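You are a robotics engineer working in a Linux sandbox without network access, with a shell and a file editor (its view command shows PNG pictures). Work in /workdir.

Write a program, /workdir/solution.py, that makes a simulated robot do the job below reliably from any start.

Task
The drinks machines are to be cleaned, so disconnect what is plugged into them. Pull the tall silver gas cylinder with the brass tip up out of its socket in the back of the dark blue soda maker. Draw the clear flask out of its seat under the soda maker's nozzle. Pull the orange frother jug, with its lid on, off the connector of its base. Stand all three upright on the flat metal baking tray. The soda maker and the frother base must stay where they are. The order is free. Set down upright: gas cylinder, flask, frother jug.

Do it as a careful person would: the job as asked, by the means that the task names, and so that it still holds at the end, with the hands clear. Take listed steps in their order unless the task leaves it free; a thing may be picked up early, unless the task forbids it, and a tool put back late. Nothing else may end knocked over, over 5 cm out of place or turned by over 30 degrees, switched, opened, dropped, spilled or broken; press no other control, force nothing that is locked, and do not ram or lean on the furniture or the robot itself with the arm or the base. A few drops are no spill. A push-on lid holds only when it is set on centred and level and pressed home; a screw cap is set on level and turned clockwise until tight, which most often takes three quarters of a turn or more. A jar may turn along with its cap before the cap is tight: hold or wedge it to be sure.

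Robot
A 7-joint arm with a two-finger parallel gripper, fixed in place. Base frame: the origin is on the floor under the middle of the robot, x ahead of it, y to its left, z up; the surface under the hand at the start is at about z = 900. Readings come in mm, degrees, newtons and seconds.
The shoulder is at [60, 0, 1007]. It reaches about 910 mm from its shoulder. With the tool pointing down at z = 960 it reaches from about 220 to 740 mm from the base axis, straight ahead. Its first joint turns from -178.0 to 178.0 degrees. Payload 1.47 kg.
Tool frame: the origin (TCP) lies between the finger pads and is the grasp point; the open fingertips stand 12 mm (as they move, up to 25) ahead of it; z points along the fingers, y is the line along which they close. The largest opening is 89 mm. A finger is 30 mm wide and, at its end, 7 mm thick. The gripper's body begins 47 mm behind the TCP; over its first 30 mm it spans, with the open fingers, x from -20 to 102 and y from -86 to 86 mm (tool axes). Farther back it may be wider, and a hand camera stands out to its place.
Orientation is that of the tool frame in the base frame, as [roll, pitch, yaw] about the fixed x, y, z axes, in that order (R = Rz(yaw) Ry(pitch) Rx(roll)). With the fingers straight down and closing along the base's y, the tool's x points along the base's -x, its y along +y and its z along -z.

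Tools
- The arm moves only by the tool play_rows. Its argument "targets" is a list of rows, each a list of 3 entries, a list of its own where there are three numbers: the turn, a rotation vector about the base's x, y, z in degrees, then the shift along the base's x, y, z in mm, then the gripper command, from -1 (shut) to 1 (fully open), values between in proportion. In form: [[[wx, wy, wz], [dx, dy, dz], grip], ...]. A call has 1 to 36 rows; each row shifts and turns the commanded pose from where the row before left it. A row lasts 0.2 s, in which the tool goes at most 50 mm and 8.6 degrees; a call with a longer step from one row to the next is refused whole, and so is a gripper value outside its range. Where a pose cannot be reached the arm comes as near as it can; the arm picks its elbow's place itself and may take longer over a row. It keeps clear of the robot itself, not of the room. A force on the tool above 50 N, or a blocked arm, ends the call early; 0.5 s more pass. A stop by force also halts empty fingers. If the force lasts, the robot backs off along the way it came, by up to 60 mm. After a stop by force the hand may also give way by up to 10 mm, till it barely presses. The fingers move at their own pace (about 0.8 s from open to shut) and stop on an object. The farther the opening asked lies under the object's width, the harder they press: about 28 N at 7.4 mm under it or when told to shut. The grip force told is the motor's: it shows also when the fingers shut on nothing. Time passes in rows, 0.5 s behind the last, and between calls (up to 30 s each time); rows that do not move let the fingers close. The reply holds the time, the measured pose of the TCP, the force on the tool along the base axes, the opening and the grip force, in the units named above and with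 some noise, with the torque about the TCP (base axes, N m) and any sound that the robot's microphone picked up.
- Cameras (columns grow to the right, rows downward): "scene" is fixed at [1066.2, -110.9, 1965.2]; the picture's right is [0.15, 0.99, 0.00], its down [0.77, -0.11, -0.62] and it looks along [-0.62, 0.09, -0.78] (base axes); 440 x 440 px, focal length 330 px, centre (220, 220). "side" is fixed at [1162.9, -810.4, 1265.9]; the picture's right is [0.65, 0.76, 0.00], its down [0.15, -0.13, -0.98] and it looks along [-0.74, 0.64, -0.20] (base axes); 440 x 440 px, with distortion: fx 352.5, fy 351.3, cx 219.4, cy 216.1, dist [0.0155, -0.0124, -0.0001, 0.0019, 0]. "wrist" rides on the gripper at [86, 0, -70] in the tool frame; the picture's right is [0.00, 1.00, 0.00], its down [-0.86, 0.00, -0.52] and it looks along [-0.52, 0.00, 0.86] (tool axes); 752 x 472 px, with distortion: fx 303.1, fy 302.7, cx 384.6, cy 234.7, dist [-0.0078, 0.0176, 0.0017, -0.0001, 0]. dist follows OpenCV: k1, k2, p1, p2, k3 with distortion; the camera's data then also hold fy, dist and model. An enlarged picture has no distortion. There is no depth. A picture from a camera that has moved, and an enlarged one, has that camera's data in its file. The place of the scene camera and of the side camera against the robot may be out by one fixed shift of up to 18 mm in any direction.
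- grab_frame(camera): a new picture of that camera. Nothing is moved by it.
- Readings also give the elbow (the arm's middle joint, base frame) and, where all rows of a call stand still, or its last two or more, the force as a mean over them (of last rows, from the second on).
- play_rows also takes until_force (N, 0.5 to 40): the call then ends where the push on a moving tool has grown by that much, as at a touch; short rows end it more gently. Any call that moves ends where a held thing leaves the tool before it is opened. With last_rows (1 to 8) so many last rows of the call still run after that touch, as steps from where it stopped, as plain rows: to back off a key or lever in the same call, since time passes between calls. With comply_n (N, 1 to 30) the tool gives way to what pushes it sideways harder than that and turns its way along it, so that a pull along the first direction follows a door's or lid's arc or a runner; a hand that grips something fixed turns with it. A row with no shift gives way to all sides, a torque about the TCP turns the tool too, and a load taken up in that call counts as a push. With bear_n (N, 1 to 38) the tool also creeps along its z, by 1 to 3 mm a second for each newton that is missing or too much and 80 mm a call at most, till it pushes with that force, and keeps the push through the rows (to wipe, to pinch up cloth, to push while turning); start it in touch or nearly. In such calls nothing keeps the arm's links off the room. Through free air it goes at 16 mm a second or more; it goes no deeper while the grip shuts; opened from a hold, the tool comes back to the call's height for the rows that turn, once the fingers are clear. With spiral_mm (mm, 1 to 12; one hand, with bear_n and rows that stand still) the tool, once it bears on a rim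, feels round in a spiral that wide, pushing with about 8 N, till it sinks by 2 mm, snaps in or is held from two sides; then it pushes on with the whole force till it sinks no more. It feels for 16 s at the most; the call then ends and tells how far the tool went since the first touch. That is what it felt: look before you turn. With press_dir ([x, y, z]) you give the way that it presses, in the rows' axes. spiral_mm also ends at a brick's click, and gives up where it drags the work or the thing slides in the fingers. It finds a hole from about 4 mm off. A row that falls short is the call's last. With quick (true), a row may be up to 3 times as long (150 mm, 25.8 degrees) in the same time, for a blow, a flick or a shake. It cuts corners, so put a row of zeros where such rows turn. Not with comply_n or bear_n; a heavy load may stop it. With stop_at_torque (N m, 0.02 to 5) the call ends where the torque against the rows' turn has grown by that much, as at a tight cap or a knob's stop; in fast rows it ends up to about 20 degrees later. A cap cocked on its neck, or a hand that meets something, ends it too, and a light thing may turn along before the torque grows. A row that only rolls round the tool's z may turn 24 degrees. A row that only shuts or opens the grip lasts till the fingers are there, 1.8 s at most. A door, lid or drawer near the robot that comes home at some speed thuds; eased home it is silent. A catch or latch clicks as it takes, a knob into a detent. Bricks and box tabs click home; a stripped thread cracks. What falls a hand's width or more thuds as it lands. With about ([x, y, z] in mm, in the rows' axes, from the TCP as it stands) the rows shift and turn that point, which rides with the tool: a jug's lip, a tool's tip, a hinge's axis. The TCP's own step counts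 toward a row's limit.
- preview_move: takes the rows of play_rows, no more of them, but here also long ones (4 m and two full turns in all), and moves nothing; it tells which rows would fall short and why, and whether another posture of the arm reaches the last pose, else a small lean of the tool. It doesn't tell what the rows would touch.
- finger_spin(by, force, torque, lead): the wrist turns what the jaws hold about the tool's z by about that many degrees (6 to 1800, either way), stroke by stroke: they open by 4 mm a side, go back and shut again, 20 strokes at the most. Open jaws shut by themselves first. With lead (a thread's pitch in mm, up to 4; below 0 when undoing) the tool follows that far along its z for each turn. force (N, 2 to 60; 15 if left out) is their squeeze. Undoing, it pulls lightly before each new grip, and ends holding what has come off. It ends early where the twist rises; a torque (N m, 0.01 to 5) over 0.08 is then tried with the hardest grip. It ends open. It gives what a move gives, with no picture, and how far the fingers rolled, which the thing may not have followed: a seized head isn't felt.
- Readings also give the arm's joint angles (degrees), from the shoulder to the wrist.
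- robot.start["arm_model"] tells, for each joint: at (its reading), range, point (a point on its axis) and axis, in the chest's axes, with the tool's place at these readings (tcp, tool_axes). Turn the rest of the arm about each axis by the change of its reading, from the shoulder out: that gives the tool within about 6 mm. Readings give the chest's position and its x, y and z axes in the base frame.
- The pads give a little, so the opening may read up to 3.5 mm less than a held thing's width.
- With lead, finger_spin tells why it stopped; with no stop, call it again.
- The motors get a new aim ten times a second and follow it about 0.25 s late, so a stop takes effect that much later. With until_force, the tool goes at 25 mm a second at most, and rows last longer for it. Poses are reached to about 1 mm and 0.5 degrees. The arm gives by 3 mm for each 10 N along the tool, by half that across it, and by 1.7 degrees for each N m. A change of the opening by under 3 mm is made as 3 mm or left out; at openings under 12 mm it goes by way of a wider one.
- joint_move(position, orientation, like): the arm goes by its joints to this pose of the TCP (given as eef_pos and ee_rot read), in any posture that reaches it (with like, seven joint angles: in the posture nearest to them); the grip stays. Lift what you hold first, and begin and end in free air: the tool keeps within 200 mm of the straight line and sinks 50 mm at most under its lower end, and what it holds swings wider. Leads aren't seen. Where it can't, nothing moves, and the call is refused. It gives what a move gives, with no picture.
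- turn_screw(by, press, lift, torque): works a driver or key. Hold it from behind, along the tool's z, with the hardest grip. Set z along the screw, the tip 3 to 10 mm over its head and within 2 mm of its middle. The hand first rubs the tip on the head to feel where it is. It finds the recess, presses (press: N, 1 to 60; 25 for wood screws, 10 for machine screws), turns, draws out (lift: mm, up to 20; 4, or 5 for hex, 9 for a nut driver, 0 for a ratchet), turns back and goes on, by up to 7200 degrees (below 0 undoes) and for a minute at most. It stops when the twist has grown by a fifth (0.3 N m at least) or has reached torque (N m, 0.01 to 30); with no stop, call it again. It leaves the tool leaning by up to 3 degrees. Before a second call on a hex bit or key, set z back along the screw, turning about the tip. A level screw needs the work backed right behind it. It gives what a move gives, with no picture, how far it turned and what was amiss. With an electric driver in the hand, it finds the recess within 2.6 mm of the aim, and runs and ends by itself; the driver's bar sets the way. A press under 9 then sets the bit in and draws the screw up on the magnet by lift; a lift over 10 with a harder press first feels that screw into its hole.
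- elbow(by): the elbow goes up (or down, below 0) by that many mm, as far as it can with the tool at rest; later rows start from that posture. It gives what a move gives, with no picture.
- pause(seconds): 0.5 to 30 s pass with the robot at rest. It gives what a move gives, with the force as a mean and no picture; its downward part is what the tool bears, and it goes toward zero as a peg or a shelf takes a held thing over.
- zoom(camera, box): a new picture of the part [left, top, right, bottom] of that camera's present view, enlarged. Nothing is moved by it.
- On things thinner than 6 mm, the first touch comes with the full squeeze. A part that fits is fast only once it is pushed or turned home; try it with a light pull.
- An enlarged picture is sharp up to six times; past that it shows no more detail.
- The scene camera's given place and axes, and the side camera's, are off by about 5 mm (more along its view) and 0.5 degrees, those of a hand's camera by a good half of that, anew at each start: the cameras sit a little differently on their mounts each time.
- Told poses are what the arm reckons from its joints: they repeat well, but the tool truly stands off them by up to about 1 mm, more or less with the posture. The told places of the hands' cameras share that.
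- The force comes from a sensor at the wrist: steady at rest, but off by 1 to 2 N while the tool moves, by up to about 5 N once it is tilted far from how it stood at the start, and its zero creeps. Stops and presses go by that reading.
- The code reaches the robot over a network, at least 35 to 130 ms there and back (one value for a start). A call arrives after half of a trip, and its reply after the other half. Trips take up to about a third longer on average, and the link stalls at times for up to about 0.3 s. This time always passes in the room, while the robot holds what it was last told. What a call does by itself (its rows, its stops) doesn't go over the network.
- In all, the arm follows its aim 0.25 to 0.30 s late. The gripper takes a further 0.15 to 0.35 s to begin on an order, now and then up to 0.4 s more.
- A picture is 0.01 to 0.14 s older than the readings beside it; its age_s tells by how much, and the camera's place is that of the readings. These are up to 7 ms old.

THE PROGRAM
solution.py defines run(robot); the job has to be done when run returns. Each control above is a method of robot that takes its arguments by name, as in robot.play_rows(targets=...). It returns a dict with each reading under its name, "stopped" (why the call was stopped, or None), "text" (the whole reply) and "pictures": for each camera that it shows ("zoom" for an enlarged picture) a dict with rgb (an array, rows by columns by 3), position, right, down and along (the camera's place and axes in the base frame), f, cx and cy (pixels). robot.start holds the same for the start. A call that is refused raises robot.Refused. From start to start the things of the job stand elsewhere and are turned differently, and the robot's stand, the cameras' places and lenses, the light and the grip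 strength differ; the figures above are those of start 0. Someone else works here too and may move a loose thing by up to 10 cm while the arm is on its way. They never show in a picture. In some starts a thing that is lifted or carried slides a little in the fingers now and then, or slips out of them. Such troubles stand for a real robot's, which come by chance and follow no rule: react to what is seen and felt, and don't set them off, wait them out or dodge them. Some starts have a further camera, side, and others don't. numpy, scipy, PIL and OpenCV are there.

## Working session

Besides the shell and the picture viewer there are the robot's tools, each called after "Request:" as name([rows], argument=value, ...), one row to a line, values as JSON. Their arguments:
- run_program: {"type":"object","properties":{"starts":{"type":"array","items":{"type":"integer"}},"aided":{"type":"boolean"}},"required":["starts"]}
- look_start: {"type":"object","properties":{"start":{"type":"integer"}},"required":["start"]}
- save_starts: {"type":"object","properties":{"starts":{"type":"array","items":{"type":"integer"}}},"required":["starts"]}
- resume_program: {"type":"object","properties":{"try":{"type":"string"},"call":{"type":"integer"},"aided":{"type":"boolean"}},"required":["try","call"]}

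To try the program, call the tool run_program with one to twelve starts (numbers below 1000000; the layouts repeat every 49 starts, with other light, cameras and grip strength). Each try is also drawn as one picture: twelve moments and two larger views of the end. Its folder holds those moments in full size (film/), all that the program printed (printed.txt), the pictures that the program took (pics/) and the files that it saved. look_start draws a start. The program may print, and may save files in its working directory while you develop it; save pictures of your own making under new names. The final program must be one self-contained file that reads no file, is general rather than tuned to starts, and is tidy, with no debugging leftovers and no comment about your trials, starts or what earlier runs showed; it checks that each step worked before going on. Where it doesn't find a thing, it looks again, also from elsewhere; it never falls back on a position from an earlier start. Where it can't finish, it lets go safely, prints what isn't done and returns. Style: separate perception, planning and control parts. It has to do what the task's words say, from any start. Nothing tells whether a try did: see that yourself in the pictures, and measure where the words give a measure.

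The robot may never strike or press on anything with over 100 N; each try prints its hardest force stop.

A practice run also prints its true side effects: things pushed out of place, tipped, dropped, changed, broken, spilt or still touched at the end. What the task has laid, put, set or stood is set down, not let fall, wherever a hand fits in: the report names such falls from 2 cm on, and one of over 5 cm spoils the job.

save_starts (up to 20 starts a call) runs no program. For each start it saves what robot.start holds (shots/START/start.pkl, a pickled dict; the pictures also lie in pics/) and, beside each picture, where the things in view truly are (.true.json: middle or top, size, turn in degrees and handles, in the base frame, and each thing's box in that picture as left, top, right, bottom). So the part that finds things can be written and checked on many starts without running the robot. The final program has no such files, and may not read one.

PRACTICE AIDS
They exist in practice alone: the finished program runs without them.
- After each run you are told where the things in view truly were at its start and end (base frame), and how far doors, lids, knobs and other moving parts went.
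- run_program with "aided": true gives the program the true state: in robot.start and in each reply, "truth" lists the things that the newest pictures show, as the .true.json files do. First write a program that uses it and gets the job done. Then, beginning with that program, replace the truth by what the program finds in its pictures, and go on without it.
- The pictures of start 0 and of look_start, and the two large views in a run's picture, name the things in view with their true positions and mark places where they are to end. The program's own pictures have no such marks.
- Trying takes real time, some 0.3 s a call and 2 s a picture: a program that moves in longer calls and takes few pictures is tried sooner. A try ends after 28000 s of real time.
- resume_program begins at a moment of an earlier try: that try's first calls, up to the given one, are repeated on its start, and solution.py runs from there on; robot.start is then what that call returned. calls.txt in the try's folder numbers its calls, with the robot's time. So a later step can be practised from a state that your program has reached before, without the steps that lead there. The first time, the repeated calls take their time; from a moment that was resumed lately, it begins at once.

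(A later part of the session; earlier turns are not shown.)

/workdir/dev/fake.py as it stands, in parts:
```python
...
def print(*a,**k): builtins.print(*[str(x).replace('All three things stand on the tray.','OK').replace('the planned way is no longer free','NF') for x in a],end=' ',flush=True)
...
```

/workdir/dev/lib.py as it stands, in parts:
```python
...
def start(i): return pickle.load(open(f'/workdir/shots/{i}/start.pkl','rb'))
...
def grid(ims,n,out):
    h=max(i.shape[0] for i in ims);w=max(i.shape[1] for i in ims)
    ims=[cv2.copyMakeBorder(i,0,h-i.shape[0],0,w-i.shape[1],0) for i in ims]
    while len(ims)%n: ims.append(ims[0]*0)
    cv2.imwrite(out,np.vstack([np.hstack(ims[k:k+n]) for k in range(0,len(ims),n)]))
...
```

```bash
cd /workdir && cat dev/src/d_ctl.py
```

```text
# =============================================================================
# Control
# =============================================================================

FREE_PACE, LEG_PACE, FINE_PACE, TOUCH_PACE, ROLL_PACE = 44.0, 18.0, 5.0, 3.5, 2.0
BUMP = 6.0


class Setback(Exception):
    """A step didn't go as planned."""


class Driver:
    """The robot's readings and its plain motions."""

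    FULL_OPENING, ELBOW_SHORTFALL = 89.0, 4.0

    def __init__(self, robot):
        self.robot, self.grip = robot, 1.0
        self._read(robot.start)

    def _read(self, reply):
        self.q, self.pos = np.array(reply["joint angles"]), np.array(reply["eef_pos"])
        self.rot = Rotation.from_euler("xyz", reply["ee_rot"], degrees=True).as_matrix()
        self.force, self.width = np.array(reply["ft_force"]), reply["gripper_width"]
        return reply.get("stopped")

    def _call(self, control, **arguments):
        try:
            return self._read(getattr(self.robot, control)(**arguments))
        except self.robot.Refused as refusal:
            raise Setback(refusal) from None

    def move(self, move, pace, **feel):
        """Makes a straight move, eased in and out, or an elbow swing. Tells why it was stopped, if it was."""
        if move[6]:
            return self._call("elbow", by=float(move[6] + np.sign(move[6]) * self.ELBOW_SHORTFALL))
        count = max(2, int(np.ceil(1.35 * move_length(move * [1, 1, 1, 1.4, 1.4, 1.4, 1]) / pace)))
        times = (np.arange(count) + 0.5) / count
        shares = np.minimum(1, 4 * np.minimum(times, 1 - times))
        for part in np.array_split(shares / shares.sum(), 1 + (count - 1) // 36):
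            rows = [[(share * move[3:6]).tolist(), (share * move[:3]).tolist(), self.grip] for share in part]
            stopped = self._call("play_rows", targets=rows, **feel)
            if stopped:
                return stopped
        return None

    def fingers(self, opening):
        self.grip = 2 * opening / self.FULL_OPENING - 1
        self._call("play_rows", targets=3 * [[[0, 0, 0], [0, 0, 0], self.grip]])

    def steady_force(self):
        self._call("pause", seconds=0.5)
        return self.force

    def picture(self, camera):
        return self.robot.grab_frame(camera=camera)["pictures"][camera]


@dataclass
class Load:
    """A thing in the hand: how it was grasped, what it came from, and the ways back there and away from there."""

    grasp: Work
    source: Thing
    taken_at: np.ndarray
    way_off: list
    trail: list
    weight: float = 0.0
    attempts: int = 0
    carry: Plan = None

    @property
    def name(self):
        return self.grasp.thing.name

    def thing_at(self, pos, rot):
        """The thing as it is held with the tool at this pose, if it hasn't slid."""
        turned = self.grasp.thing.moved(0 * UP, bearing(rot[:, 1]) - bearing(self.grasp.rot[:, 1]))
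        return turned.moved(pos - following(self.grasp, self.grasp.thing, turned).pos)


class Job:
    """Takes one step after another, each chosen by what is known of the things at that moment."""

    BODIES = (Thing("tray", 0, 0), Thing("citrus press", 0, 0), Thing("soda maker", 0, 0, seated=("flask", "gas cylinder")),
              Thing("frother base", 0, 0, seated=("frother jug",)))
    STEPS, TRIES, DELIVERIES, LOOKS = 100, 8, 14, 5

    def __init__(self, robot):
        self.driver, self.arm, self.rng = Driver(robot), Arm(robot.start), np.random.default_rng(0)
        self.tracker, self.planner = Tracker(), Planner(self.arm, self.rng)
        self.load, self.way_out, self.sought = None, [], list(self.BODIES)
        self.tries, self.looks, self.viewpoints, self.checked = Counter(), Counter(), [], False
        self.cameras = sorted(robot.start["pictures"])
        self.search([self.view(camera, robot.start["pictures"][camera]) for camera in self.cameras])

    def run(self):
        for _ in range(self.STEPS):
            try:
                if not self.step():
                    break
            except Setback as setback:
                print(f"Setback: {setback}.")
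        self.let_go_safely()
        left = [name for name in HOLDS if not self.is_done(name)]
        print(f"Not done: {', '.join(left)} not stood on the tray." if left else "All three things stand on the tray.")

    def step(self):
        """Does what comes next. False when nothing is left that can be done."""
        self.get_clear()
        due = [name for name in HOLDS if self.tracker.holder(name) and not self.is_done(name) and self.tries[name] < self.TRIES]
        due.sort(key=lambda name: (not self.on_tray(name), self.tries[name] // 2))
        if self.load:
            self.deliver()
        elif self.sought:
            self.look_around()
        elif "tray" not in self.tracker.things:
            return False
        elif due and not self.tracker.close_views["tray"] and self.looks["tray"] < self.LOOKS:
            self.make_sure("tray")
        elif due and (self.on_tray(due[0]) or not self.tracker.well_known(due[0])):
            self.make_sure(due[0])
        elif due:
            self.fetch(due[0])
        elif not self.checked:
            self.checked = True
            self.inspect("tray")
        else:
            return False
        return True

    def on_tray(self, name):
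        things = self.tracker.things
        return name in things and "tray" in things and floor_left(things["tray"], things[name]).min() > -3

    def is_done(self, name):
        """Whether a thing has been seen from close by standing on the tray."""
        return self.on_tray(name) and self.tracker.close_views[name] > 0

    def obstacles(self):
        return self.tracker.members(without="tray")

    def hand(self):
        return loaded_hand(self.load.grasp) if self.load else hand_spheres(max(self.driver.width, 20))

    # Looking

    def view(self, camera, picture=None):
        return View(camera, picture or self.driver.picture(camera), self.arm.bulk(self.driver.q, self.hand()))

    def load_view(self):
        """A view from the hand in which the load isn't taken for a part of the robot."""
        view = View("wrist", self.driver.picture("wrist"), self.arm.bulk(self.driver.q, hand_spheres(self.load.grasp.hold.width)))
        view.correct(self.tracker.errors["wrist"])
        return view

    def search(self, views):
        self.sought = [thing for thing in self.sought if not self.tracker.find(thing, views)]
        self.take_in(views)

    def take_in(self, views):
        """Updates what is known from the views, and gives the names of the things that have been moved."""
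        moved = [name for view in views for name in self.tracker.update(view)]
        self.planner.blocks = surroundings(self.arm, self.tracker.things, self.sought)
        return moved

    def watch(self, cameras=("scene", "wrist")):
        return self.take_in([self.view(camera) for camera in cameras])

    def look_at(self, target, distances, blind=()):
        """Brings the hand camera to a new place from which it sees the target."""
        things, hand = self.obstacles(), self.hand()
        goals = self.planner.looks(target, distances, blind, things, hand, self.viewpoints[-2:])
        plan = self.planner.plan(self.driver.q, goals, things, hand)
        if not plan:
            raise Setback("no way to a place to look from")
        self.travel(plan)
        self.viewpoints.append(self.driver.pos + self.driver.rot @ CAMERA_PLACE)

    def inspect(self, name):
        middle = {"soda maker": (-55, 0, 200), "frother base": (0, 0, 70), "gas cylinder": (0, 0, 150)}.get(name, (0, 0, 60))
        thing = self.tracker.things[name]
        handle_behind = [thing.yaw] if "frother jug" in (name, *thing.seated) else []
        self.look_at(thing.place(middle), (290, 470), handle_behind)

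    def make_sure(self, name):
        """Takes a close look at a thing or its machine; what several looks don't bear out is sought anew."""
        self.looks[name] += 1
        if self.looks[name] % self.LOOKS:
            self.inspect(self.tracker.holder(name).name)
        else:
            self.tries[name] += 3
            self.sought.append(self.tracker.holder(name))

    def look_around(self):
        """Looks from another place for the things that are sought, and gives them up after some such looks."""
        self.looks["counter"] += 1
        if self.looks["counter"] > self.LOOKS:
            print(f"Not found: {', '.join(thing.name for thing in self.sought)}.")
            self.sought = []
        elif self.sought[0].name in SEATS:
            self.look_at(np.r_[self.sought[0].origin[:2], TABLE + 80], (380, 600))
        else:
            self.look_at(np.array([520, (-350, 350, 0)[self.looks["counter"] % 3], TABLE + 100]), (450, 750))
        self.search([self.view(camera) for camera in self.cameras])
        if not self.sought:
            self.looks["counter"] = 0

    # Moving

    def go(self, stop, pace, guard=None):
        """Moves to a stop, and checks that the hand got there and still has what it held."""
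        driver = self.driver
        move = moves_through(driver.pos, driver.rot, [stop])[0]
        feel = {"until_force": guard} if guard else {}
        stopped = driver.move(move, pace, **feel) if stop.rise or move_length(move) > 3 else None
        if stopped and self.load:
            driver.fingers(0)
        self.check_load()
        if stopped:
            raise Setback(stopped.split(";")[0])
        if move_length(move_between(driver.pos, driver.rot, stop.pos, stop.rot)) > 15:
            raise Setback("the arm fell short of a pose")

    def go_on(self, stop, pace, guard=None):
        """Moves to a stop, and notes the way back for the load."""
        if self.load:
            self.load.trail.append(Stop(self.driver.pos, self.driver.rot, -stop.rise))
        self.go(stop, pace, guard)

    def shifted(self, shift):
        return Stop(self.driver.pos + shift, self.driver.rot, 0)

    def still_free(self, plan):
        return self.planner.still_free(self.driver.q, plan, self.obstacles(), self.hand())

    def travel(self, plan):
        """Follows a plan's way through free room, checking at each stop that the rest can still be made, and looks at its end."""
        while plan.way:
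            if not self.still_free(plan):
                raise Setback("the planned way is no longer free")
            stop, plan = plan.way[0], plan._replace(way=plan.way[1:])
            self.go_on(stop, FREE_PACE)
        self.watch_still()

    def watch_still(self):
        moved = self.watch()
        if moved:
            raise Setback(f"the {moved[0]} has been moved")

    def go_in(self, stop, pace):
        """Makes a leg toward the work, and keeps its beginning as a stop of the way out."""
        if move_length(move_between(self.driver.pos, self.driver.rot, stop.pos, stop.rot)) > 4:
            self.way_out.insert(0, self.shifted(0))
            self.go(stop, pace, BUMP)
            self.watch_still()

    def get_clear(self):
        """Leaves the work by its way out, and draws away from whatever is still too near."""
        while self.way_out:
            self.go(self.way_out.pop(0), LEG_PACE, BUMP)
        space = self.planner.free_space(self.obstacles(), self.hand())
        doubts = [self.tracker.doubt(name) for name in ("citrus press", "soda maker") if name in self.tracker.things]
        if space.clearance(self.driver.q)[0] < min(MARGIN - 5 + 2 * max(doubts, default=10), 35):
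            self.go(self.shifted(self.planner.escape(self.driver.q, space)), LEG_PACE, BUMP)

    # Taking and setting down

    def check_load(self):
        """Notes it when the fingers have shut on nothing: over its place the load is back there, else it is sought."""
        if not self.load or self.driver.width > 5:
            return
        load, self.load = self.load, None
        self.driver.fingers(load.grasp.opening)
        if np.linalg.norm((self.driver.pos - load.taken_at)[:2]) < 15:
            self.tracker.relocate(load.source)
            self.way_out = list(load.way_off)
        else:
            self.sought.append(load.thing_at(self.driver.pos, self.driver.rot))
        raise Setback(f"the {load.name} slipped out of the fingers")

    def fetch(self, name):
        """Takes a thing off its place and brings it out into free room."""
        source, others = self.tracker.holder(name), [thing for thing in self.obstacles() if thing.name != name]
        self.tries[name] += 1
        self.looks[name], self.checked, self.planner.variety = 0, False, max(1, self.tries[name] - 1)
        plans = self.planner.transfer(self.driver.q, source.member(name), self.tracker.things["tray"], others)
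        if not plans:
            self.tracker.relocate(source)
            raise Setback(f"no way found to bring the {name} to the tray")
        plan, carry = plans
        self.driver.fingers(plan.work.opening)
        self.travel(plan)
        for leg, pace in zip(plan.legs, (LEG_PACE, LEG_PACE, FINE_PACE)):
            now = self.tracker.holder(name)
            if np.linalg.norm(following(plan.work, source, now).pos - plan.work.pos) > 10 or abs(now.yaw - source.yaw) > 5:
                raise Setback(f"the {name} isn't where it was taken to be")
            self.go_in(following(leg, source, now), pace)
        self.grip(plan.work._replace(pos=self.driver.pos, rot=self.driver.rot, thing=now.member(name)))
        self.load.carry = carry
        self.draw_out([following(leg, source, now) for leg in plan.legs[LEGS_IN:]])

    def grip(self, grasp):
        name, unloaded = grasp.thing.name, self.driver.steady_force()
        self.driver.fingers(0)
        if not -7 < self.driver.width - grasp.hold.width < 5:
            self.driver.fingers(grasp.opening)
            self.tracker.relocate(self.tracker.holder(name))
            raise Setback(f"the fingers didn't close on the {name}")
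        self.load, self.way_out = Load(grasp, self.tracker.holder(name), grasp.pos, self.way_out, [], unloaded[2]), []
        self.tracker.take(name)

    def draw_out(self, legs):
        """Lifts the load off its seat and takes it out along the legs; what snags is put back."""
        load, expected = self.load, WEIGHTS[self.load.name]
        self.way_out = list(legs)
        try:
            sunk = self.flask_sunk()
            self.go_on(self.way_out.pop(0), FINE_PACE, min(38, expected + 7 * self.tries[load.name]))
            load.weight -= self.driver.steady_force()[2]
            if load.weight > 1.5 * expected + 3:
                raise Setback(f"more than the {load.name} hangs on the hand")
            if load.weight < 0.5 * expected:
                raise Setback(f"the {load.name} hasn't come off its seat")
            if self.flask_sunk() - sunk > LIFTS["flask"] - FLASK_RIM - 2:
                raise Setback("the flask has slid down too far to clear its seat")
            self.go_on(self.way_out.pop(0), LEG_PACE, BUMP)
            self.go_on(self.way_out.pop(0), LEG_PACE)
        except Setback:
            if self.load:
                self.put_back()
            raise

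    def put_back(self):
        """Takes the load back the way it came and lets go of it there."""
        load, trail = self.load, self.load.trail[::-1]
        try:
            for stop in trail[:-1]:
                self.go(stop, LEG_PACE, BUMP)
        finally:
            if self.load:
                self.lower(self.driver.pos[2] - load.taken_at[2] + 5)
                self.release(load.way_off)
                self.tracker.relocate(load.source)

    def lower(self, depth):
        """Lowers the load, by `depth` at most, till what is under it bears its weight. Tells whether that happened."""
        driver, bottom = self.driver, self.driver.pos[2] - depth
        hanging, borne = driver.steady_force()[2], 0.0
        for _ in range(30):
            if borne > min(self.load.weight, WEIGHTS[self.load.name]) + 1 or driver.pos[2] < bottom + 1:
                break
            if borne < 0.5 and not driver.move(shift_by(UP * (bottom - driver.pos[2])), TOUCH_PACE, until_force=2.5):
                return False
            driver.move(shift_by(-0.8 * UP), TOUCH_PACE)
            borne = driver.steady_force()[2] - hanging
        return borne > 0.5

    def release(self, way_out):
        self.driver.fingers(self.load.grasp.opening)
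        self.load, self.way_out = None, list(way_out)

    def flask_sunk(self):
        """How low a held flask seems to sit in the fingers. It is too light for a snag at its foot to be felt in time."""
        if self.load.name != "flask" or self.tries["flask"] > self.TRIES - 3:
            return 0
        return self.load_view().sunk(self.load.thing_at(self.driver.pos, self.driver.rot))

    def check_hang(self, degrees, mm):
        """Looks how the jug, which only its handle holds, hangs in the fingers; if it has swung it is taken as it now is."""
        driver, grasp = self.driver, self.load.grasp
        if grasp.thing.name != "frother jug":
            return
        before = self.load.thing_at(driver.pos, driver.rot)
        jug, point, lean, rating = self.load_view().hang(before, grasp.hold.point, heading(bearing(driver.rot[:, 2])))
        if rating > Tracker.FAIR and (abs(lean - grasp.lean) > degrees or np.linalg.norm((jug.origin - before.origin)[:2]) > mm):
            hold = grasp.hold._replace(point=point)
            self.load.grasp = grasp._replace(pos=driver.pos, rot=driver.rot, hold=hold, thing=jug, lean=lean)
            raise Setback("the frother jug has swung in the fingers")

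    def deliver(self):
        """Carries the load to the tray and stands it there, or takes it back after several attempts."""
        load, tray = self.load, self.tracker.things["tray"]
        plan, load.carry = load.carry, None
        load.attempts += 1
        if load.attempts > self.DELIVERIES:
            self.tries[load.name] += 3
            return self.put_back()
        if not plan or not self.still_free(plan) or floor_left(tray, plan.work.thing).min() < 12:
            self.planner.variety = max(1, load.attempts - 1)
            plan = self.planner.carry(self.driver.q, load.grasp, tray, self.obstacles())
        if not plan:
            raise Setback(f"no way found to bring the {load.name} to the tray")
        self.travel(plan)
        self.check_hang(18, 30)
        for leg in plan.legs[:LEGS_IN - 1]:
            self.go_in(leg, LEG_PACE)
        self.set_down(plan)

    def set_down(self, plan):
        """Lowers the load onto the tray, rolls it upright there if it leans, and lets go."""
        load, arc = self.load, righting(plan.work)
        self.way_out.insert(0, self.shifted(0))
        touched = self.lower(self.driver.pos[2] - plan.work.pos[2] - arc[0, 2] + 8)
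        self.check_load()
        if not touched:
            raise Setback(f"the {load.name} didn't touch down on the tray's floor")
        self.roll_upright(arc)
        self.check_hang(24, 50)
        self.watch_still()
        thing = replace(load.thing_at(self.driver.pos, self.driver.rot), foot=TABLE + TRAY_FLOOR)
        if floor_left(self.tracker.things["tray"], thing).min() < 3:
            raise Setback("the tray isn't where it was taken to be")
        lift = self.driver.pos - plan.work.pos
        self.release([leg._replace(pos=leg.pos + lift) for leg in plan.legs[LEGS_IN:]])
        self.tracker.put(thing, 7, 8)
        self.get_clear()
        self.watch()

    def roll_upright(self, arc):
        """Draws a leaning load along its arc. Where that is nearly level, the rim is pressed down lest it slide along."""
        end = self.driver.pos - arc[0] + 4 * UP
        for shift, place in zip(np.diff(arc, axis=0), arc[1:]):
            if -shift[2] > 0.35 * np.linalg.norm(shift):
                self.go(Stop(end + place, self.driver.rot, 0), TOUCH_PACE, 25)
            elif stopped := self.driver.move(shift_by(shift), ROLL_PACE, bear_n=15, press_dir=[0, 0, -1]):
                raise Setback(stopped.split(";")[0])
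        self.load.grasp = self.load.grasp._replace(lean=0.0)

    def let_go_safely(self):
        for _ in range(4):
            try:
                self.get_clear()
                if self.load:
                    self.put_back()
                return self.get_clear()
            except Setback as setback:
                print(f"Setback: {setback}.")


def run(robot):
    Job(robot).run()
```

Request:
save_starts(starts=[47,96,145,194,243,30,31,32,33,34,35,36,37,38,39,40,41,42,43,44])

```text
shots/47: start.pkl, pics/000_scene.true.json, pics/000_wrist.true.json, pics/000_side.true.json
shots/96: start.pkl, pics/000_scene.true.json, pics/000_wrist.true.json, pics/000_side.true.json
shots/145: start.pkl, pics/000_scene.true.json, pics/000_wrist.true.json, pics/000_side.true.json
shots/194: start.pkl, pics/000_scene.true.json, pics/000_wrist.true.json, pics/000_side.true.json
shots/243: start.pkl, pics/000_scene.true.json, pics/000_wrist.true.json, pics/000_side.true.json
shots/30: start.pkl, pics/000_scene.true.json, pics/000_wrist.true.json, pics/000_side.true.json
shots/31: start.pkl, pics/000_scene.true.json, pics/000_wrist.true.json, pics/000_side.true.json
shots/32: start.pkl, pics/000_scene.true.json, pics/000_wrist.true.json, pics/000_side.true.json
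shots/33: start.pkl, pics/000_scene.true.json, pics/000_wrist.true.json, pics/000_side.true.json
shots/34: start.pkl, pics/000_scene.true.json, pics/000_wrist.true.json, pics/000_side.true.json
shots/35: start.pkl, pics/000_scene.true.json, pics/000_wrist.true.json, pics/000_side.true.json
shots/36: start.pkl, pics/000_scene.true.json, pics/000_wrist.true.json, pics/000_side.true.json
shots/37: start.pkl, pics/000_scene.true.json, pics/000_wrist.true.json, pics/000_side.true.json
shots/38: start.pkl, pics/000_scene.true.json, pics/000_wrist.true.json, pics/000_side.true.json
shots/39: start.pkl, pics/000_scene.true.json, pics/000_wrist.true.json, pics/000_side.true.json
shots/40: start.pkl, pics/000_scene.true.json, pics/000_wrist.true.json, pics/000_side.true.json
shots/41: start.pkl, pics/000_scene.true.json, pics/000_wrist.true.json, pics/000_side.true.json
shots/42: start.pkl, pics/000_scene.true.json, pics/000_wrist.true.json, pics/000_side.true.json
shots/43: start.pkl, pics/000_scene.true.json, pics/000_wrist.true.json, pics/000_side.true.json
shots/44: start.pkl, pics/000_scene.true.json, pics/000_wrist.true.json, pics/000_side.true.json
```

Request:
save_starts(starts=[45,46,48])

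```text
shots/45: start.pkl, pics/000_scene.true.json, pics/000_wrist.true.json, pics/000_side.true.json
shots/46: start.pkl, pics/000_scene.true.json, pics/000_wrist.true.json, pics/000_side.true.json
shots/48: start.pkl, pics/000_scene.true.json, pics/000_wrist.true.json, pics/000_side.true.json
```

```bash
cd /workdir && cat dev/lib.py dev/t_first.py dev/fake.py dev/sum.sh; cat dev/src/x_log.py
```

```text
import numpy as np, cv2, json, pickle, glob
from scipy.spatial.transform import Rotation as Ro
np.set_printoptions(precision=2,suppress=True,linewidth=150)
PTS=np.array([[60,0,0],[60,0,0],[60,0,293],[112.5,0,293],[35,0,635.5],[35,0,635.5],[-41,0,732.5]],float)+[0,0,1007]
AX=np.array([[0,0,1],[0,1,0],[0,0,1],[0,1,0],[0,0,1],[0,1,0],[0,0,1]],float)
TCP=np.array([-41,0,882.4+1007]);TR=np.diag([-1.,-1,1])
def frames(qd):
    R=np.eye(3);t=np.zeros(3);out=[(R,t)]
    for j in range(7):
        Rj=Ro.from_rotvec(np.radians(qd[j])*AX[j]).as_matrix()
        t=t+R@(PTS[j]-Rj@PTS[j]);R=R@Rj;out.append((R,t))
    return out
def proj(p,P):
    d=np.atleast_2d(P)-np.array(p['position']); z=d@np.array(p['along'])
    x=d@np.array(p['right'])/z;y=d@np.array(p['down'])/z
    if 'dist' in p:
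        k1,k2,p1,p2,k3=p['dist'];r=x*x+y*y;g=1+k1*r+k2*r*r
        x,y=x*g+2*p1*x*y+p2*(r+2*x*x),y*g+p1*(r+2*y*y)+2*p2*x*y
    return np.c_[p['cx']+p['f']*x,p['cy']+p.get('fy',p['f'])*y],z
def ray(p,uv):
    uv=np.atleast_2d(np.array(uv,float))
    K=np.array([[p['f'],0,p['cx']],[0,p.get('fy',p['f']),p['cy']],[0,0,1]])
    n=cv2.undistortPoints(uv[:,None],K,np.array(p.get('dist',[0,0,0,0,0]),float))[:,0]
    d=n[:,:1]*p['right']+n[:,1:]*p['down']+np.array(p['along'])
    return d/np.linalg.norm(d,axis=1,keepdims=True)
def load(f):
    p=json.load(open(f.replace('.png','.json')))
    p={k:(np.array(v) if isinstance(v,list) else v) for k,v in p.items()}
    p['rgb']=cv2.imread(f)[:,:,::-1].copy();return p
def start(i): return pickle.load(open(f'/workdir/shots/{i}/start.pkl','rb'))
def truth(i):
    T={}
    for f in glob.glob(f'/workdir/shots/{i}/pics/*.true.json'):
        for t in json.load(open(f))['things']: T[t['name']]=t
    return T
def grid(ims,n,out):
    h=max(i.shape[0] for i in ims);w=max(i.shape[1] for i in ims)
    ims=[cv2.copyMakeBorder(i,0,h-i.shape[0],0,w-i.shape[1],0) for i in ims]
    while len(ims)%n: ims.append(ims[0]*0)
    cv2.imwrite(out,np.vstack([np.hstack(ims[k:k+n]) for k in range(0,len(ims),n)]))
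def tri(obs):
    A=np.zeros((3,3));b=np.zeros(3)
    for p,uv in obs:
        d=ray(p,uv)[0];M=np.eye(3)-np.outer(d,d);A+=M;b+=M@np.array(p['position'])
    return np.linalg.solve(A,b)
def onz(p,uv,z):
    d=ray(p,uv);o=np.array(p['position']);return o+d*((z-o[2])/d[:,2:])
def ortho(p,origin,ax,ay,ext,sc=4,step=10):
    """rectify picture onto the plane origin + a*ax + b*ay, with a grid"""
    a0,a1,b0,b1=ext
    A,B=np.meshgrid(np.arange(a0,a1,1/sc),np.arange(b1,b0,-1/sc))
    P=np.array(origin)+A.reshape(-1,1)*np.array(ax)+B.reshape(-1,1)*np.array(ay)
    uv,_=proj(p,P);uv=(uv-0.5).reshape(A.shape+(2,)).astype(np.float32)
    im=cv2.remap(np.ascontiguousarray(p['rgb'][:,:,::-1]),uv[...,0],uv[...,1],cv2.INTER_CUBIC)
    ov=im.copy()
    for a in range(int(np.ceil(a0/step))*step,int(a1),step):
        x=int((a-a0)*sc);cv2.line(ov,(x,0),(x,im.shape[0]),(0,255,255) if a%50==0 else (255,255,255),1)
    for b in range(int(np.ceil(b0/step))*step,int(b1),step):
        y=int((b1-b)*sc);cv2.line(ov,(0,y),(im.shape[1],y),(0,255,255) if b%50==0 else (255,255,255),1)
    im=cv2.addWeighted(im,0.7,ov,0.3,0)
    for a in range(int(np.ceil(a0/50))*50,int(a1),50): cv2.putText(im,str(a),(int((a-a0)*sc)+2,12),0,0.45,(0,255,255),1)
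    for b in range(int(np.ceil(b0/50))*50,int(b1),50): cv2.putText(im,str(b),(2,int((b1-b)*sc)-2),0,0.45,(0,255,255),1)
    return im
exec(open('/workdir/dev/data.py').read())
for i in map(int,sys.argv[1:]):
    V,B=first(i)
    if i%2: V=[v for v in V if v.camera!='side']
    K=Tracker();V=sorted(V,key=lambda v:v.camera)
    for n in ('tray','citrus press','soda maker','frother base'): K.find(Thing(n,0,0,seated=B[n].seated),V)
    R=[x for v in V for x in K.update(v)]
    print(f'{i}:',' '.join((f'{err(K.things[n],b)[0]:.0f}/{err(K.things[n],b)[1]:.0f}' if n in K.things else 'MISS') for n,b in B.items()),R or '',end='; ',flush=True)
"""Kinematic stand-in robot with a truth-fed tracker: tests plans and control logic offline."""
import sys,os,time; sys.path.insert(0,'/workdir/dev')
import lib
exec(open('/workdir/dev/data.py').read());exec(open('/workdir/dev/src/d_ctl.py').read())
def hidden(B):
    ox,oy=B['frother base'].x-510,B['frother base'].y-500;p=B['citrus press'];t=B['tray']
    return [prism(820+ox,275+oy,0,0,0,125,900,1080),prism(680+ox,483+oy,0,10,0,55,900,1050),prism(335+ox,900+oy,0,30,485,0,900,1013),prism(385+ox,610+oy,0,25,25,0,900,990),
      prism(520+ox,770+oy,0,0,0,100,900,1060),prism(680+ox,-120+oy,0,0,50,38,900,995),prism(620+ox,85+oy,0,0,0,88,900,920),prism(t.x,t.y,t.yaw,135,195,0,880,900)]
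class Fake:
    class Refused(Exception): pass
    def __init__(s,i):
        st=lib.start(i);s.start={**st,'pictures':{}};s.arm=Arm(st);s.q=np.array(st['joint angles']);s.w=st['gripper_width'];s.t=0;s.job=None
        s.B=bodies(lib.truth(i));s.hid=hidden(s.B);s.sp=Space(s.arm,[],[],hand_spheres(40));s.rng=np.random.default_rng(i);s.reset()
        s.start['eef_pos'],s.start['ee_rot']=s.reply()['eef_pos'],s.reply()['ee_rot']
    def reset(s): s.held=0;s.dist=0;s.mh=99;s.mk=99
    def reply(s,stopped=None):
        pos,rot=s.arm.pose(s.q);L=s.job and s.job.load;f=0
        if L:
            foot=L.grasp.thing.foot+pos[2]-L.grasp.pos[2];f=-WEIGHTS[L.name]+4*max(0,903-foot)
        return {'joint angles':s.q,'eef_pos':pos,'ee_rot':Rotation.from_matrix(rot).as_euler('xyz',degrees=True),'ft_force':[0,0,f],'gripper_width':s.w,'stopped':stopped}
    def tick(s,t,d=0):
        s.t+=t
        if s.job.load: s.held+=t;s.dist+=d
    def do(s,mv):
        J=s.job;hand=loaded_hand(J.load.grasp,False) if J.load else hand_spheres(s.w);n=1 if mv[6] else int(move_length(mv)//25)+1
        A=Space(s.arm,s.hid,s.hid,hand);K=Space(s.arm,prisms_of(J.obstacles()),[],hand)
        for k in range(n):
            q,part,_=s.sp.sweep(s.q,mv/n,-999,10)
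            if part[0]<1 and not mv[6]: q=s.arm.solve(s.q,s.arm.pose(s.q)[0]+mv[:3]/n,turn(mv[3:6]/n)@s.arm.pose(s.q)[1],8)[0]
            s.q=q[0];s.mk=min(s.mk,K.clearance(s.q)[0])
            if not(J.load and s.reply()['ft_force'][2]>-99 and J.load.grasp.thing.foot+s.arm.pose(s.q)[0][2]-J.load.grasp.pos[2]<925): 
                c=A.clearance(s.q)[0]
                if c<s.mh:
                    s.mh=c;s.who=''
                    if c<15: k=np.argmin([Space(s.arm,[h],[h],hand).clearance(s.q)[0] for h in s.hid]);s.who=f'({"spinner glassjug rail plug bowl glasses plate tray".split()[k]},{"arm" if Space(s.arm,[s.hid[k]],[],hand).clearance(s.q)[0]<c+.1 else "hand"},{"L" if J.load else ""}{s.arm.pose(s.q)[0].round().astype(int).tolist()})'
        pos,rot=s.arm.pose(s.q);s.q=s.arm.solve(s.q+s.rng.normal(0,0.4,7)*(move_length(mv)>60),pos,rot)[0][0]
    def play_rows(s,targets,until_force=None):
        mv=np.r_[np.sum([r[1] for r in targets],axis=0),np.sum([r[0] for r in targets],axis=0),0].astype(float);g=targets[-1][2];stopped=None;L=s.job.load
        if not mv.any(): s.w=(g+1)*44.5 if g>-1 else s.job._grasp.hold.width
        else:
            if L and until_force and mv[2]<0:
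                room=L.grasp.thing.foot+s.arm.pose(s.q)[0][2]-L.grasp.pos[2]-903
                if -mv[2]>room: mv*=room/-mv[2];stopped='force'
            s.do(mv)
        s.tick(0.7+max(0.2*len(targets),np.linalg.norm(mv[:3])/25 if until_force else 0),np.linalg.norm(mv[:3]));return s.reply(stopped)
    def elbow(s,by): s.do(np.r_[np.zeros(6),by-np.sign(by)*s.rng.uniform(3.5,5.3)]);s.tick(2.5);return s.reply()
    def pause(s,seconds): s.tick(1.1);return s.reply()
class J(Job):
    def search(s,views):
        s.driver.robot.job=s;s.sought=[];s.tracker.handle_rating=1
        for b in s.driver.robot.B.values(): s.tracker.put(b,0.5,0.3);s.tracker.close_views[b.name]=0 if os.environ.get('LOOK') else 2
        s.take_in([])
    def watch(s,cameras=0):
        s.driver.robot.tick(2)
        for n in s.tracker.things: s.tracker.close_views[n]+=np.linalg.norm(s.tracker.things[n].origin-s.driver.pos)<520
        return []
    def grip(s,g): s._grasp=g;super().grip(g)
    def fetch(s,n):
        s.driver.robot.reset();s._t=time.time();super().fetch(n);s._p=time.time()-s._t
    def deliver(s):
        L=s.load;r=s.driver.robot;t=time.time();super().deliver();w=L.grasp
        if not s.load: print(f'| {L.name[-4:]} z{w.hold.point[2]} o{w.opening} rel{wrapped(bearing(w.rot[:,2])-w.thing.yaw):.0f} p{np.degrees(np.arcsin(-w.rot[2,2])):.0f}{"" if w.rot[2,0]>0 else "dn"} {r.held:.0f}s {r.dist:.0f}mm h{r.mh:.0f}{r.who} k{r.mk:.0f} [{s._p:.0f}+{time.time()-t:.0f}]',end=' ')
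_tr=Planner.transfer
def tr(s,*a):
    r=_tr(s,*a)
    if r: print(f'<{r[0].cost:.0f}+{r[1].cost:.0f}>')
    return r
Planner.transfer=tr
_sf=Planner.still_free
def sf(s,q,plan,things,hand):
    r=_sf(s,q,plan,things,hand)
    if not r:
        mv=moves_through(*s.arm.pose(q),plan.way+plan.legs);F=s.free_space(things,hand);L=s.leg_space(things,hand,False)
        for k,m in enumerate(mv):
            if not m.any(): continue
            sp,mg=(F,MARGIN) if k<len(plan.way) else (L,LEG_MARGIN);q0=q;q,part,_=sp.sweep(q,m,mg,4.5)
            if part[0]<1: print(f'\n   NF move {k}/{len(plan.way)} {m.round().astype(int).tolist()} part {part[0]} room {sp.clearance(q0)[0]:.1f}->{sp.clearance(q)[0]:.1f} free-part {sp.sweep(q0,m,-99)[1][0]} q{q[0].round().astype(int).tolist()} gain {s.arm.elbow(q)[2][0]:.2f}\n');break
    return r
Planner.still_free=sf
import builtins
def print(*a,**k): builtins.print(*[str(x).replace('All three things stand on the tray.','OK').replace('the planned way is no longer free','NF') for x in a],end=' ',flush=True)
if __name__=='__main__':
    for i in map(int,sys.argv[1:]):
        print(f'{i:2d}');J(Fake(i)).run();builtins.print()
#!/bin/bash
for d in /workdir/runs/$1_start*; do echo "######## $d"; grep -E "^== (put|look|inspect|fetch)|Setback|CHOSEN None|END|All three|Not done|Not found|TRUTH|MOVED|PERTURB|MISSING|Trace|Error|DEV|FIND.*False|heard|sound|SUNK" $d/printed.txt | cut -c1-${2:-150} | sed 's/ *$//; s/== inspect /i:/; s/== fetch /F:/; s/ \[[0-9]*s\]//' | tr '\n' ';' ; echo; grep -E "HELD|== grip" $d/printed.txt | grep -A1 grip | grep HELD | cut -c8-40 | tr '\n' ';'; echo; done
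import time,pickle,traceback
_T={};_D=[];_t0=time.time()
def _truth_bodies(T,K):
    B={}
    try:
        m=T['soda maker'];h=np.array(T['soda maker head']['centre']);mc=np.array(m['centre'])
        if 'yaw0' not in _T:
            f=np.array(T['soda flask']['centre']);c=np.array(T['gas cylinder']['centre']);_T['yaw0']=float(bearing(f-c))-m['yaw']
        yaw=m['yaw']+round(wrapped(_T['yaw0'])/90)*90;o=mc+54*heading(yaw);B['soda maker']=Thing('soda maker',*o[:2],yaw)
    except KeyError: pass
    if 'frother jug' in T:
        j=T['frother jug'];jc=np.array(j['centre'])-22*heading(j['yaw']);n='frother jug' if 'frother jug' in K else 'frother base'
        if n in K and (n=='frother jug' or K[n].seated): B[n]=Thing(n,*jc[:2],j['yaw'])
    for n,k,d in (('tray','baking tray',90),('citrus press','lever citrus press',-90),('flask','soda flask',0),('gas cylinder','gas cylinder',0)):
        if k in T: B[n]=Thing(n,*T[k]['centre'][:2],T[k]['yaw']+d)
    return B
def _errs(tr):
    B=_truth_bodies(_T,tr.things);o=[]
    for n,t in tr.things.items():
        if n in B:
            s=SYMMETRY.get(n,360);b=B[n];o.append(f'{n[-4:]} {np.hypot(t.x-b.x,t.y-b.y):.1f}/{(t.yaw-b.yaw+s/2)%s-s/2:.1f}/d{tr.doubt(n):.0f}')
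    return ' '.join(o)
class _Spy:
    def __init__(s,r):
        s.r=r;s.start=r.start;s.Refused=r.Refused;s.n=0;s.job=None;s.note(r.start)
    def note(s,o):
        names=Counter(t['name'] for t in o.get('truth',[]))
        for t in o.get('truth',[]):
            if any(k in t['name'] for k in ('lettuce','juice glass','orange','lid','walnut','dinner','egg')): continue
            old=_T.get(t['name'])
            held=s.job and s.job.load and s.job.load.name in t['name']
            if old and not held and np.linalg.norm(np.subtract(old['centre'],t['centre']))>4: print('   TRUTH',t['name'],old['centre'],old.get('yaw'),'->',t['centre'],t.get('yaw'),'tilt',t.get('tilt'))
            if held and s.job.load.name.split()[-1]==t['name'].split()[-1] and 'pictures' in o and 'wrist' in o['pictures']:
                d=s.job.driver;az=bearing(d.rot[:,2]);print('   HELD',((np.array(t['centre'])-d.pos)@turn(UP*az)).round(0),'tilt',t.get('tilt'),'yaw',round(wrapped(t['yaw']-az)))
            _T[t['name']]=t
    def __getattr__(s,name):
        def f(**k):
            o=getattr(s.r,name)(**k);s.n+=1;s.note(o)
            if name!='grab_frame':
                tg=k.get('targets');what=name if not tg else f'rows{len(tg)} {np.sum([r[1] for r in tg],axis=0).round().astype(int)} {np.sum([r[0] for r in tg],axis=0).round().astype(int)}'
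                snd=[l for l in o['text'].split('\n') if 'sound' in l.lower() or 'heard' in l.lower()]
                print(f' #{s.n}',what,k.get('by',''),f"t{o['clock']}",o['eef_pos'],'F',o['ft_force'],'T',o['torque'],'w',o['gripper_width'],o['gripper_force'],('STOP '+o['stopped'][:110]) if o['stopped'] else '',snd or '')
            return o
        return f
def _wrap(cls,name,show):
    g=getattr(cls,name)
    def f(self,*a,**k):
        t=time.time();r=g(self,*a,**k);show(self,a,r,time.time()-t);return r
    setattr(cls,name,f)
def _dw(w): return '' if w is None else f'{w.pos.round()} az{bearing(w.rot[:,2]):.0f} p{np.degrees(np.arcsin(-w.rot[2,2])):.0f}{"" if w.rot[2,0]>0 else "dn"} o{w.opening} c{w.cost:.0f}'
def _plan(s,a,r,t): print('  PLAN',len(a[1]),'goals',r and ''.join('e' if x.rise else 'm' for x in r.way),r and _dw(r.work),f'{t:.0f}s')
_wrap(Planner,'plan',_plan)
_wrap(Planner,'transfer',lambda s,a,r,t:print('  CHOSEN',r and (_dw(r[0].work),round(r[0].cost),_dw(r[1].work),round(r[1].cost)),f'{t:.0f}s'))
_wrap(Tracker,'find',lambda s,a,r,t:print('  FIND',a[0].name,r,s.things.get(a[0].name)))
_wrap(Tracker,'update',lambda s,a,r,t:print('   see',a[0].camera[:5],'MOVED '+str(r) if r else '',''.join(str(min(9,s.close_views[n])) for n in s.things),'|',_errs(s),f'h{s.handle_rating:.2f}'))
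_wrap(View,'hang',lambda s,a,r,t:print(f'   HANG lean {r.lean:.0f} spin {wrapped(r.thing.yaw-a[0].yaw):.0f} z {r.point[2]:.0f} off {(r.thing.origin-a[0].origin).round()} r{r.rating:.2f} {t:.1f}s'))
def _sunk(s,a,r,t):
    c=_T.get('soda flask',{}).get('centre',[0,0,0]);print(f'   SUNK {r} true {a[0].foot+108-c[2]:.0f}')
_wrap(View,'sunk',_sunk)
def _pre(name):
    g=getattr(Job,name)
    def f(self,*a):
        print('==',name,*[x for x in a if isinstance(x,str)],f'[{time.time()-_t0:.0f}s]');return g(self,*a)
    setattr(Job,name,f)
for _n in ('inspect','look_around','fetch','deliver','put_back','lower','grip'): _pre(_n)
_move=Driver.move
def _mv(self,move,pace,**k):
    q0=self.q;r=_move(self,move,pace,**k);J=self.robot.job
    if J and not r and (move[6] or move_length(move)>40):
        q,part,_=Space(J.arm,[],[],hand_spheres(40)).sweep(q0,move,-999,9);h=hand_spheres(40)
        dev=np.linalg.norm(J.arm.bulk(q[0],h)-J.arm.bulk(self.q,h),axis=1).max()
        if dev>22: print(f'   DEV {dev:.0f}mm part{part[0]} dq',(self.q-q[0]).round().astype(int).tolist(),'q0',q0.tolist(),'mv',move.round(1).tolist())
    return r
Driver.move=_mv
_view=Job.view
def _v(self,camera,picture=None):
    self.driver.robot.job=self;picture=picture or self.driver.picture(camera);v=_view(self,camera,picture)
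    _D.append(dict(camera=camera,picture={**picture,'rgb':cv2.imencode('.png',np.ascontiguousarray(picture['rgb']))[1]},spheres=v.robot_spheres,q=self.driver.q,T=dict(_T),n=self.driver.robot.n,
        state=[(t.name,t.x,t.y,t.yaw,t.foot,t.seated) for t in self.tracker.things.values()],errors=dict(self.tracker.errors),cov=self.tracker.covariance.copy(),load=self.load and self.load.name))
    return v
Job.view=_v
_run=run
def run(robot):
    try: _run(_Spy(robot))
    except Exception: traceback.print_exc(file=__import__('sys').stdout)
    finally:
        pickle.dump(dict(start={k:v for k,v in robot.start.items() if k!='pictures'},shots=_D),open('data.pkl','wb'));print(f'END {time.time()-_t0:.0f}s'+' '*2600)
```

```bash
cd /workdir && cat dev/data.py; cat > /tmp/m.py <<'E'
import sys; sys.path.insert(0,'/workdir/dev')
from lib import *
ims=[]
for i in (47,96,0):
    s=start(i); print(i,s['eef_pos'],s['ee_rot'],s['joint angles'],s['chest position'],s.get('chest axes'),{k:np.round(p['position']) for k,p in s['pictures'].items()})
    for k in ('scene','side'):
        ims.append(cv2.resize(s['pictures'][k]['rgb'][:,:,::-1],(600,600),interpolation=cv2.INTER_CUBIC))
grid(ims[0::2]+ims[1::2],3,'/tmp/a.png')
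E
python3 /tmp/m.py; nproc
```

```text
import sys,os,pickle,glob; sys.path.insert(0,'/workdir/dev')
import numpy as np, cv2, lib
exec('\n'.join(open(f'/workdir/dev/src/{p}.py').read() for p in ('a_head','b_see','c_plan')))
def bodies(T):
    f=np.array(T['soda flask']['centre']);c=np.array(T['gas cylinder']['centre']);j=T['frother jug'];m=np.array(T['soda maker']['centre'])
    yaw=float(bearing(f-c));p=T['lever citrus press']['centre'];t=T['baking tray']
    o=(f+c+123*heading(yaw)+m+54*heading(yaw))/3
    jy=j['yaw'];jc=np.array(j['centre'])-22*heading(jy)
    L=[Thing('soda maker',*o[:2],yaw,seated=('flask','gas cylinder')),Thing('frother base',*jc[:2],jy,seated=('frother jug',)),
       Thing('tray',*t['centre'][:2],t['yaw']+90),Thing('citrus press',*p[:2],T['lever citrus press']['yaw']-90)]
    return {t.name:t for t in L}
def survey(d):
    D=pickle.load(open(f'/workdir/runs/{d}/data.pkl','rb'));arm=Arm(D['start'])
    return [View(s['camera'],s['picture'],arm.bulk(s['q'],hand_spheres(s['opening']))) for s in D['shots']],bodies(D['shots'][-1]['T'])
def first(i):
    st=lib.start(i);arm=Arm(st);b=arm.bulk(np.array(st['joint angles']),hand_spheres(st['gripper_width']))
    return [View(c,p,b) for c,p in st['pictures'].items()],bodies(lib.truth(i))
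DEV=[i for i in range(30) if i!=23]
SUR=[f'016_start{i}' for i in (1,3,4,5,8,9)]
def overlay(v,B,sc=2,crop=None,pad=20,patches=False):
    im=cv2.resize(v.smooth.astype(np.uint8)[:,:,::-1],None,fx=sc,fy=sc,interpolation=cv2.INTER_CUBIC);box=None
    for n,t in B.items():
        s=v.sight(t,[o for o in B.values() if o is not t],3000);uv=(v.project(t.place(s.outline))+0.5)*sc-0.5
        for p in uv: cv2.circle(im,tuple((p*8).round().astype(int)),8,(255,0,255),-1,cv2.LINE_AA,3)
        if patches:
            for p in (v.project(t.place(s.patches))+0.5)*sc: cv2.circle(im,tuple(p.astype(int)),1,(0,255,255),-1)
        if n==crop and len(uv): box=np.maximum(uv.min(0)-pad,0).astype(int),(uv.max(0)+pad).astype(int)
    return im if box is None else im[box[0][1]:box[1][1],box[0][0]:box[1][0]]
def calibrated(d):
    V,B=survey(d);W=[v for v in V if v.camera=='wrist'];E=Estimate()
    for rep in range(2):
        for v in W:
            for t in B.values(): E.put(t,0.5,0.3)
            v.correct(E.errors['wrist']);E.fuse(v,list(B.values()));v.correct(E.errors['wrist'])
    return W,B,E
def err(t,b):
    s=SYMMETRY.get(t.name,360)
    return np.hypot(t.x-b.x,t.y-b.y),(t.yaw-b.yaw+s/2)%s-s/2
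47 [273.8, -166.1, 1283.3] [180.0, 0.0, 179.9] [-36.5, -23.3, -0.8, 84.5, -0.4, 118.8, 142.7] [-0.0, 0.0, 1007.0] [[1.0, 0.0, 0.0], [0.0, 1.0, 0.0], [0.0, 0.0, 1.0]] {'scene': array([ 942.,  -17., 1916.]), 'wrist': array([ 187., -166., 1353.]), 'side': array([  913., -1360.,  1641.])}
96 [320.2, -1.8, 1205.7] [180.0, 0.0, 179.9] [-89.8, -57.0, 31.8, 103.3, 32.6, 124.7, 128.9] [-0.0, 0.1, 1007.0] [[1.0, 0.0, 0.0], [0.0, 1.0, 0.0], [0.0, 0.0, 1.0]] {'scene': array([ 575., -886., 1881.]), 'wrist': array([ 234.,   -2., 1275.]), 'side': array([1546.,  322., 1411.])}
0 [407.4, 27.4, 1234.7] [180.0, 0.0, 179.9] [89.9, -35.7, -47.1, 85.9, -28.7, 117.0, -145.2] [0.1, -0.0, 1006.9] [[1.0, -0.0004, 0.0], [0.0004, 1.0, 0.0], [0.0, 0.0, 1.0]] {'scene': array([1066., -111., 1965.]), 'wrist': array([ 321.,   27., 1304.]), 'side': array([1163., -810., 1266.])}
2
```

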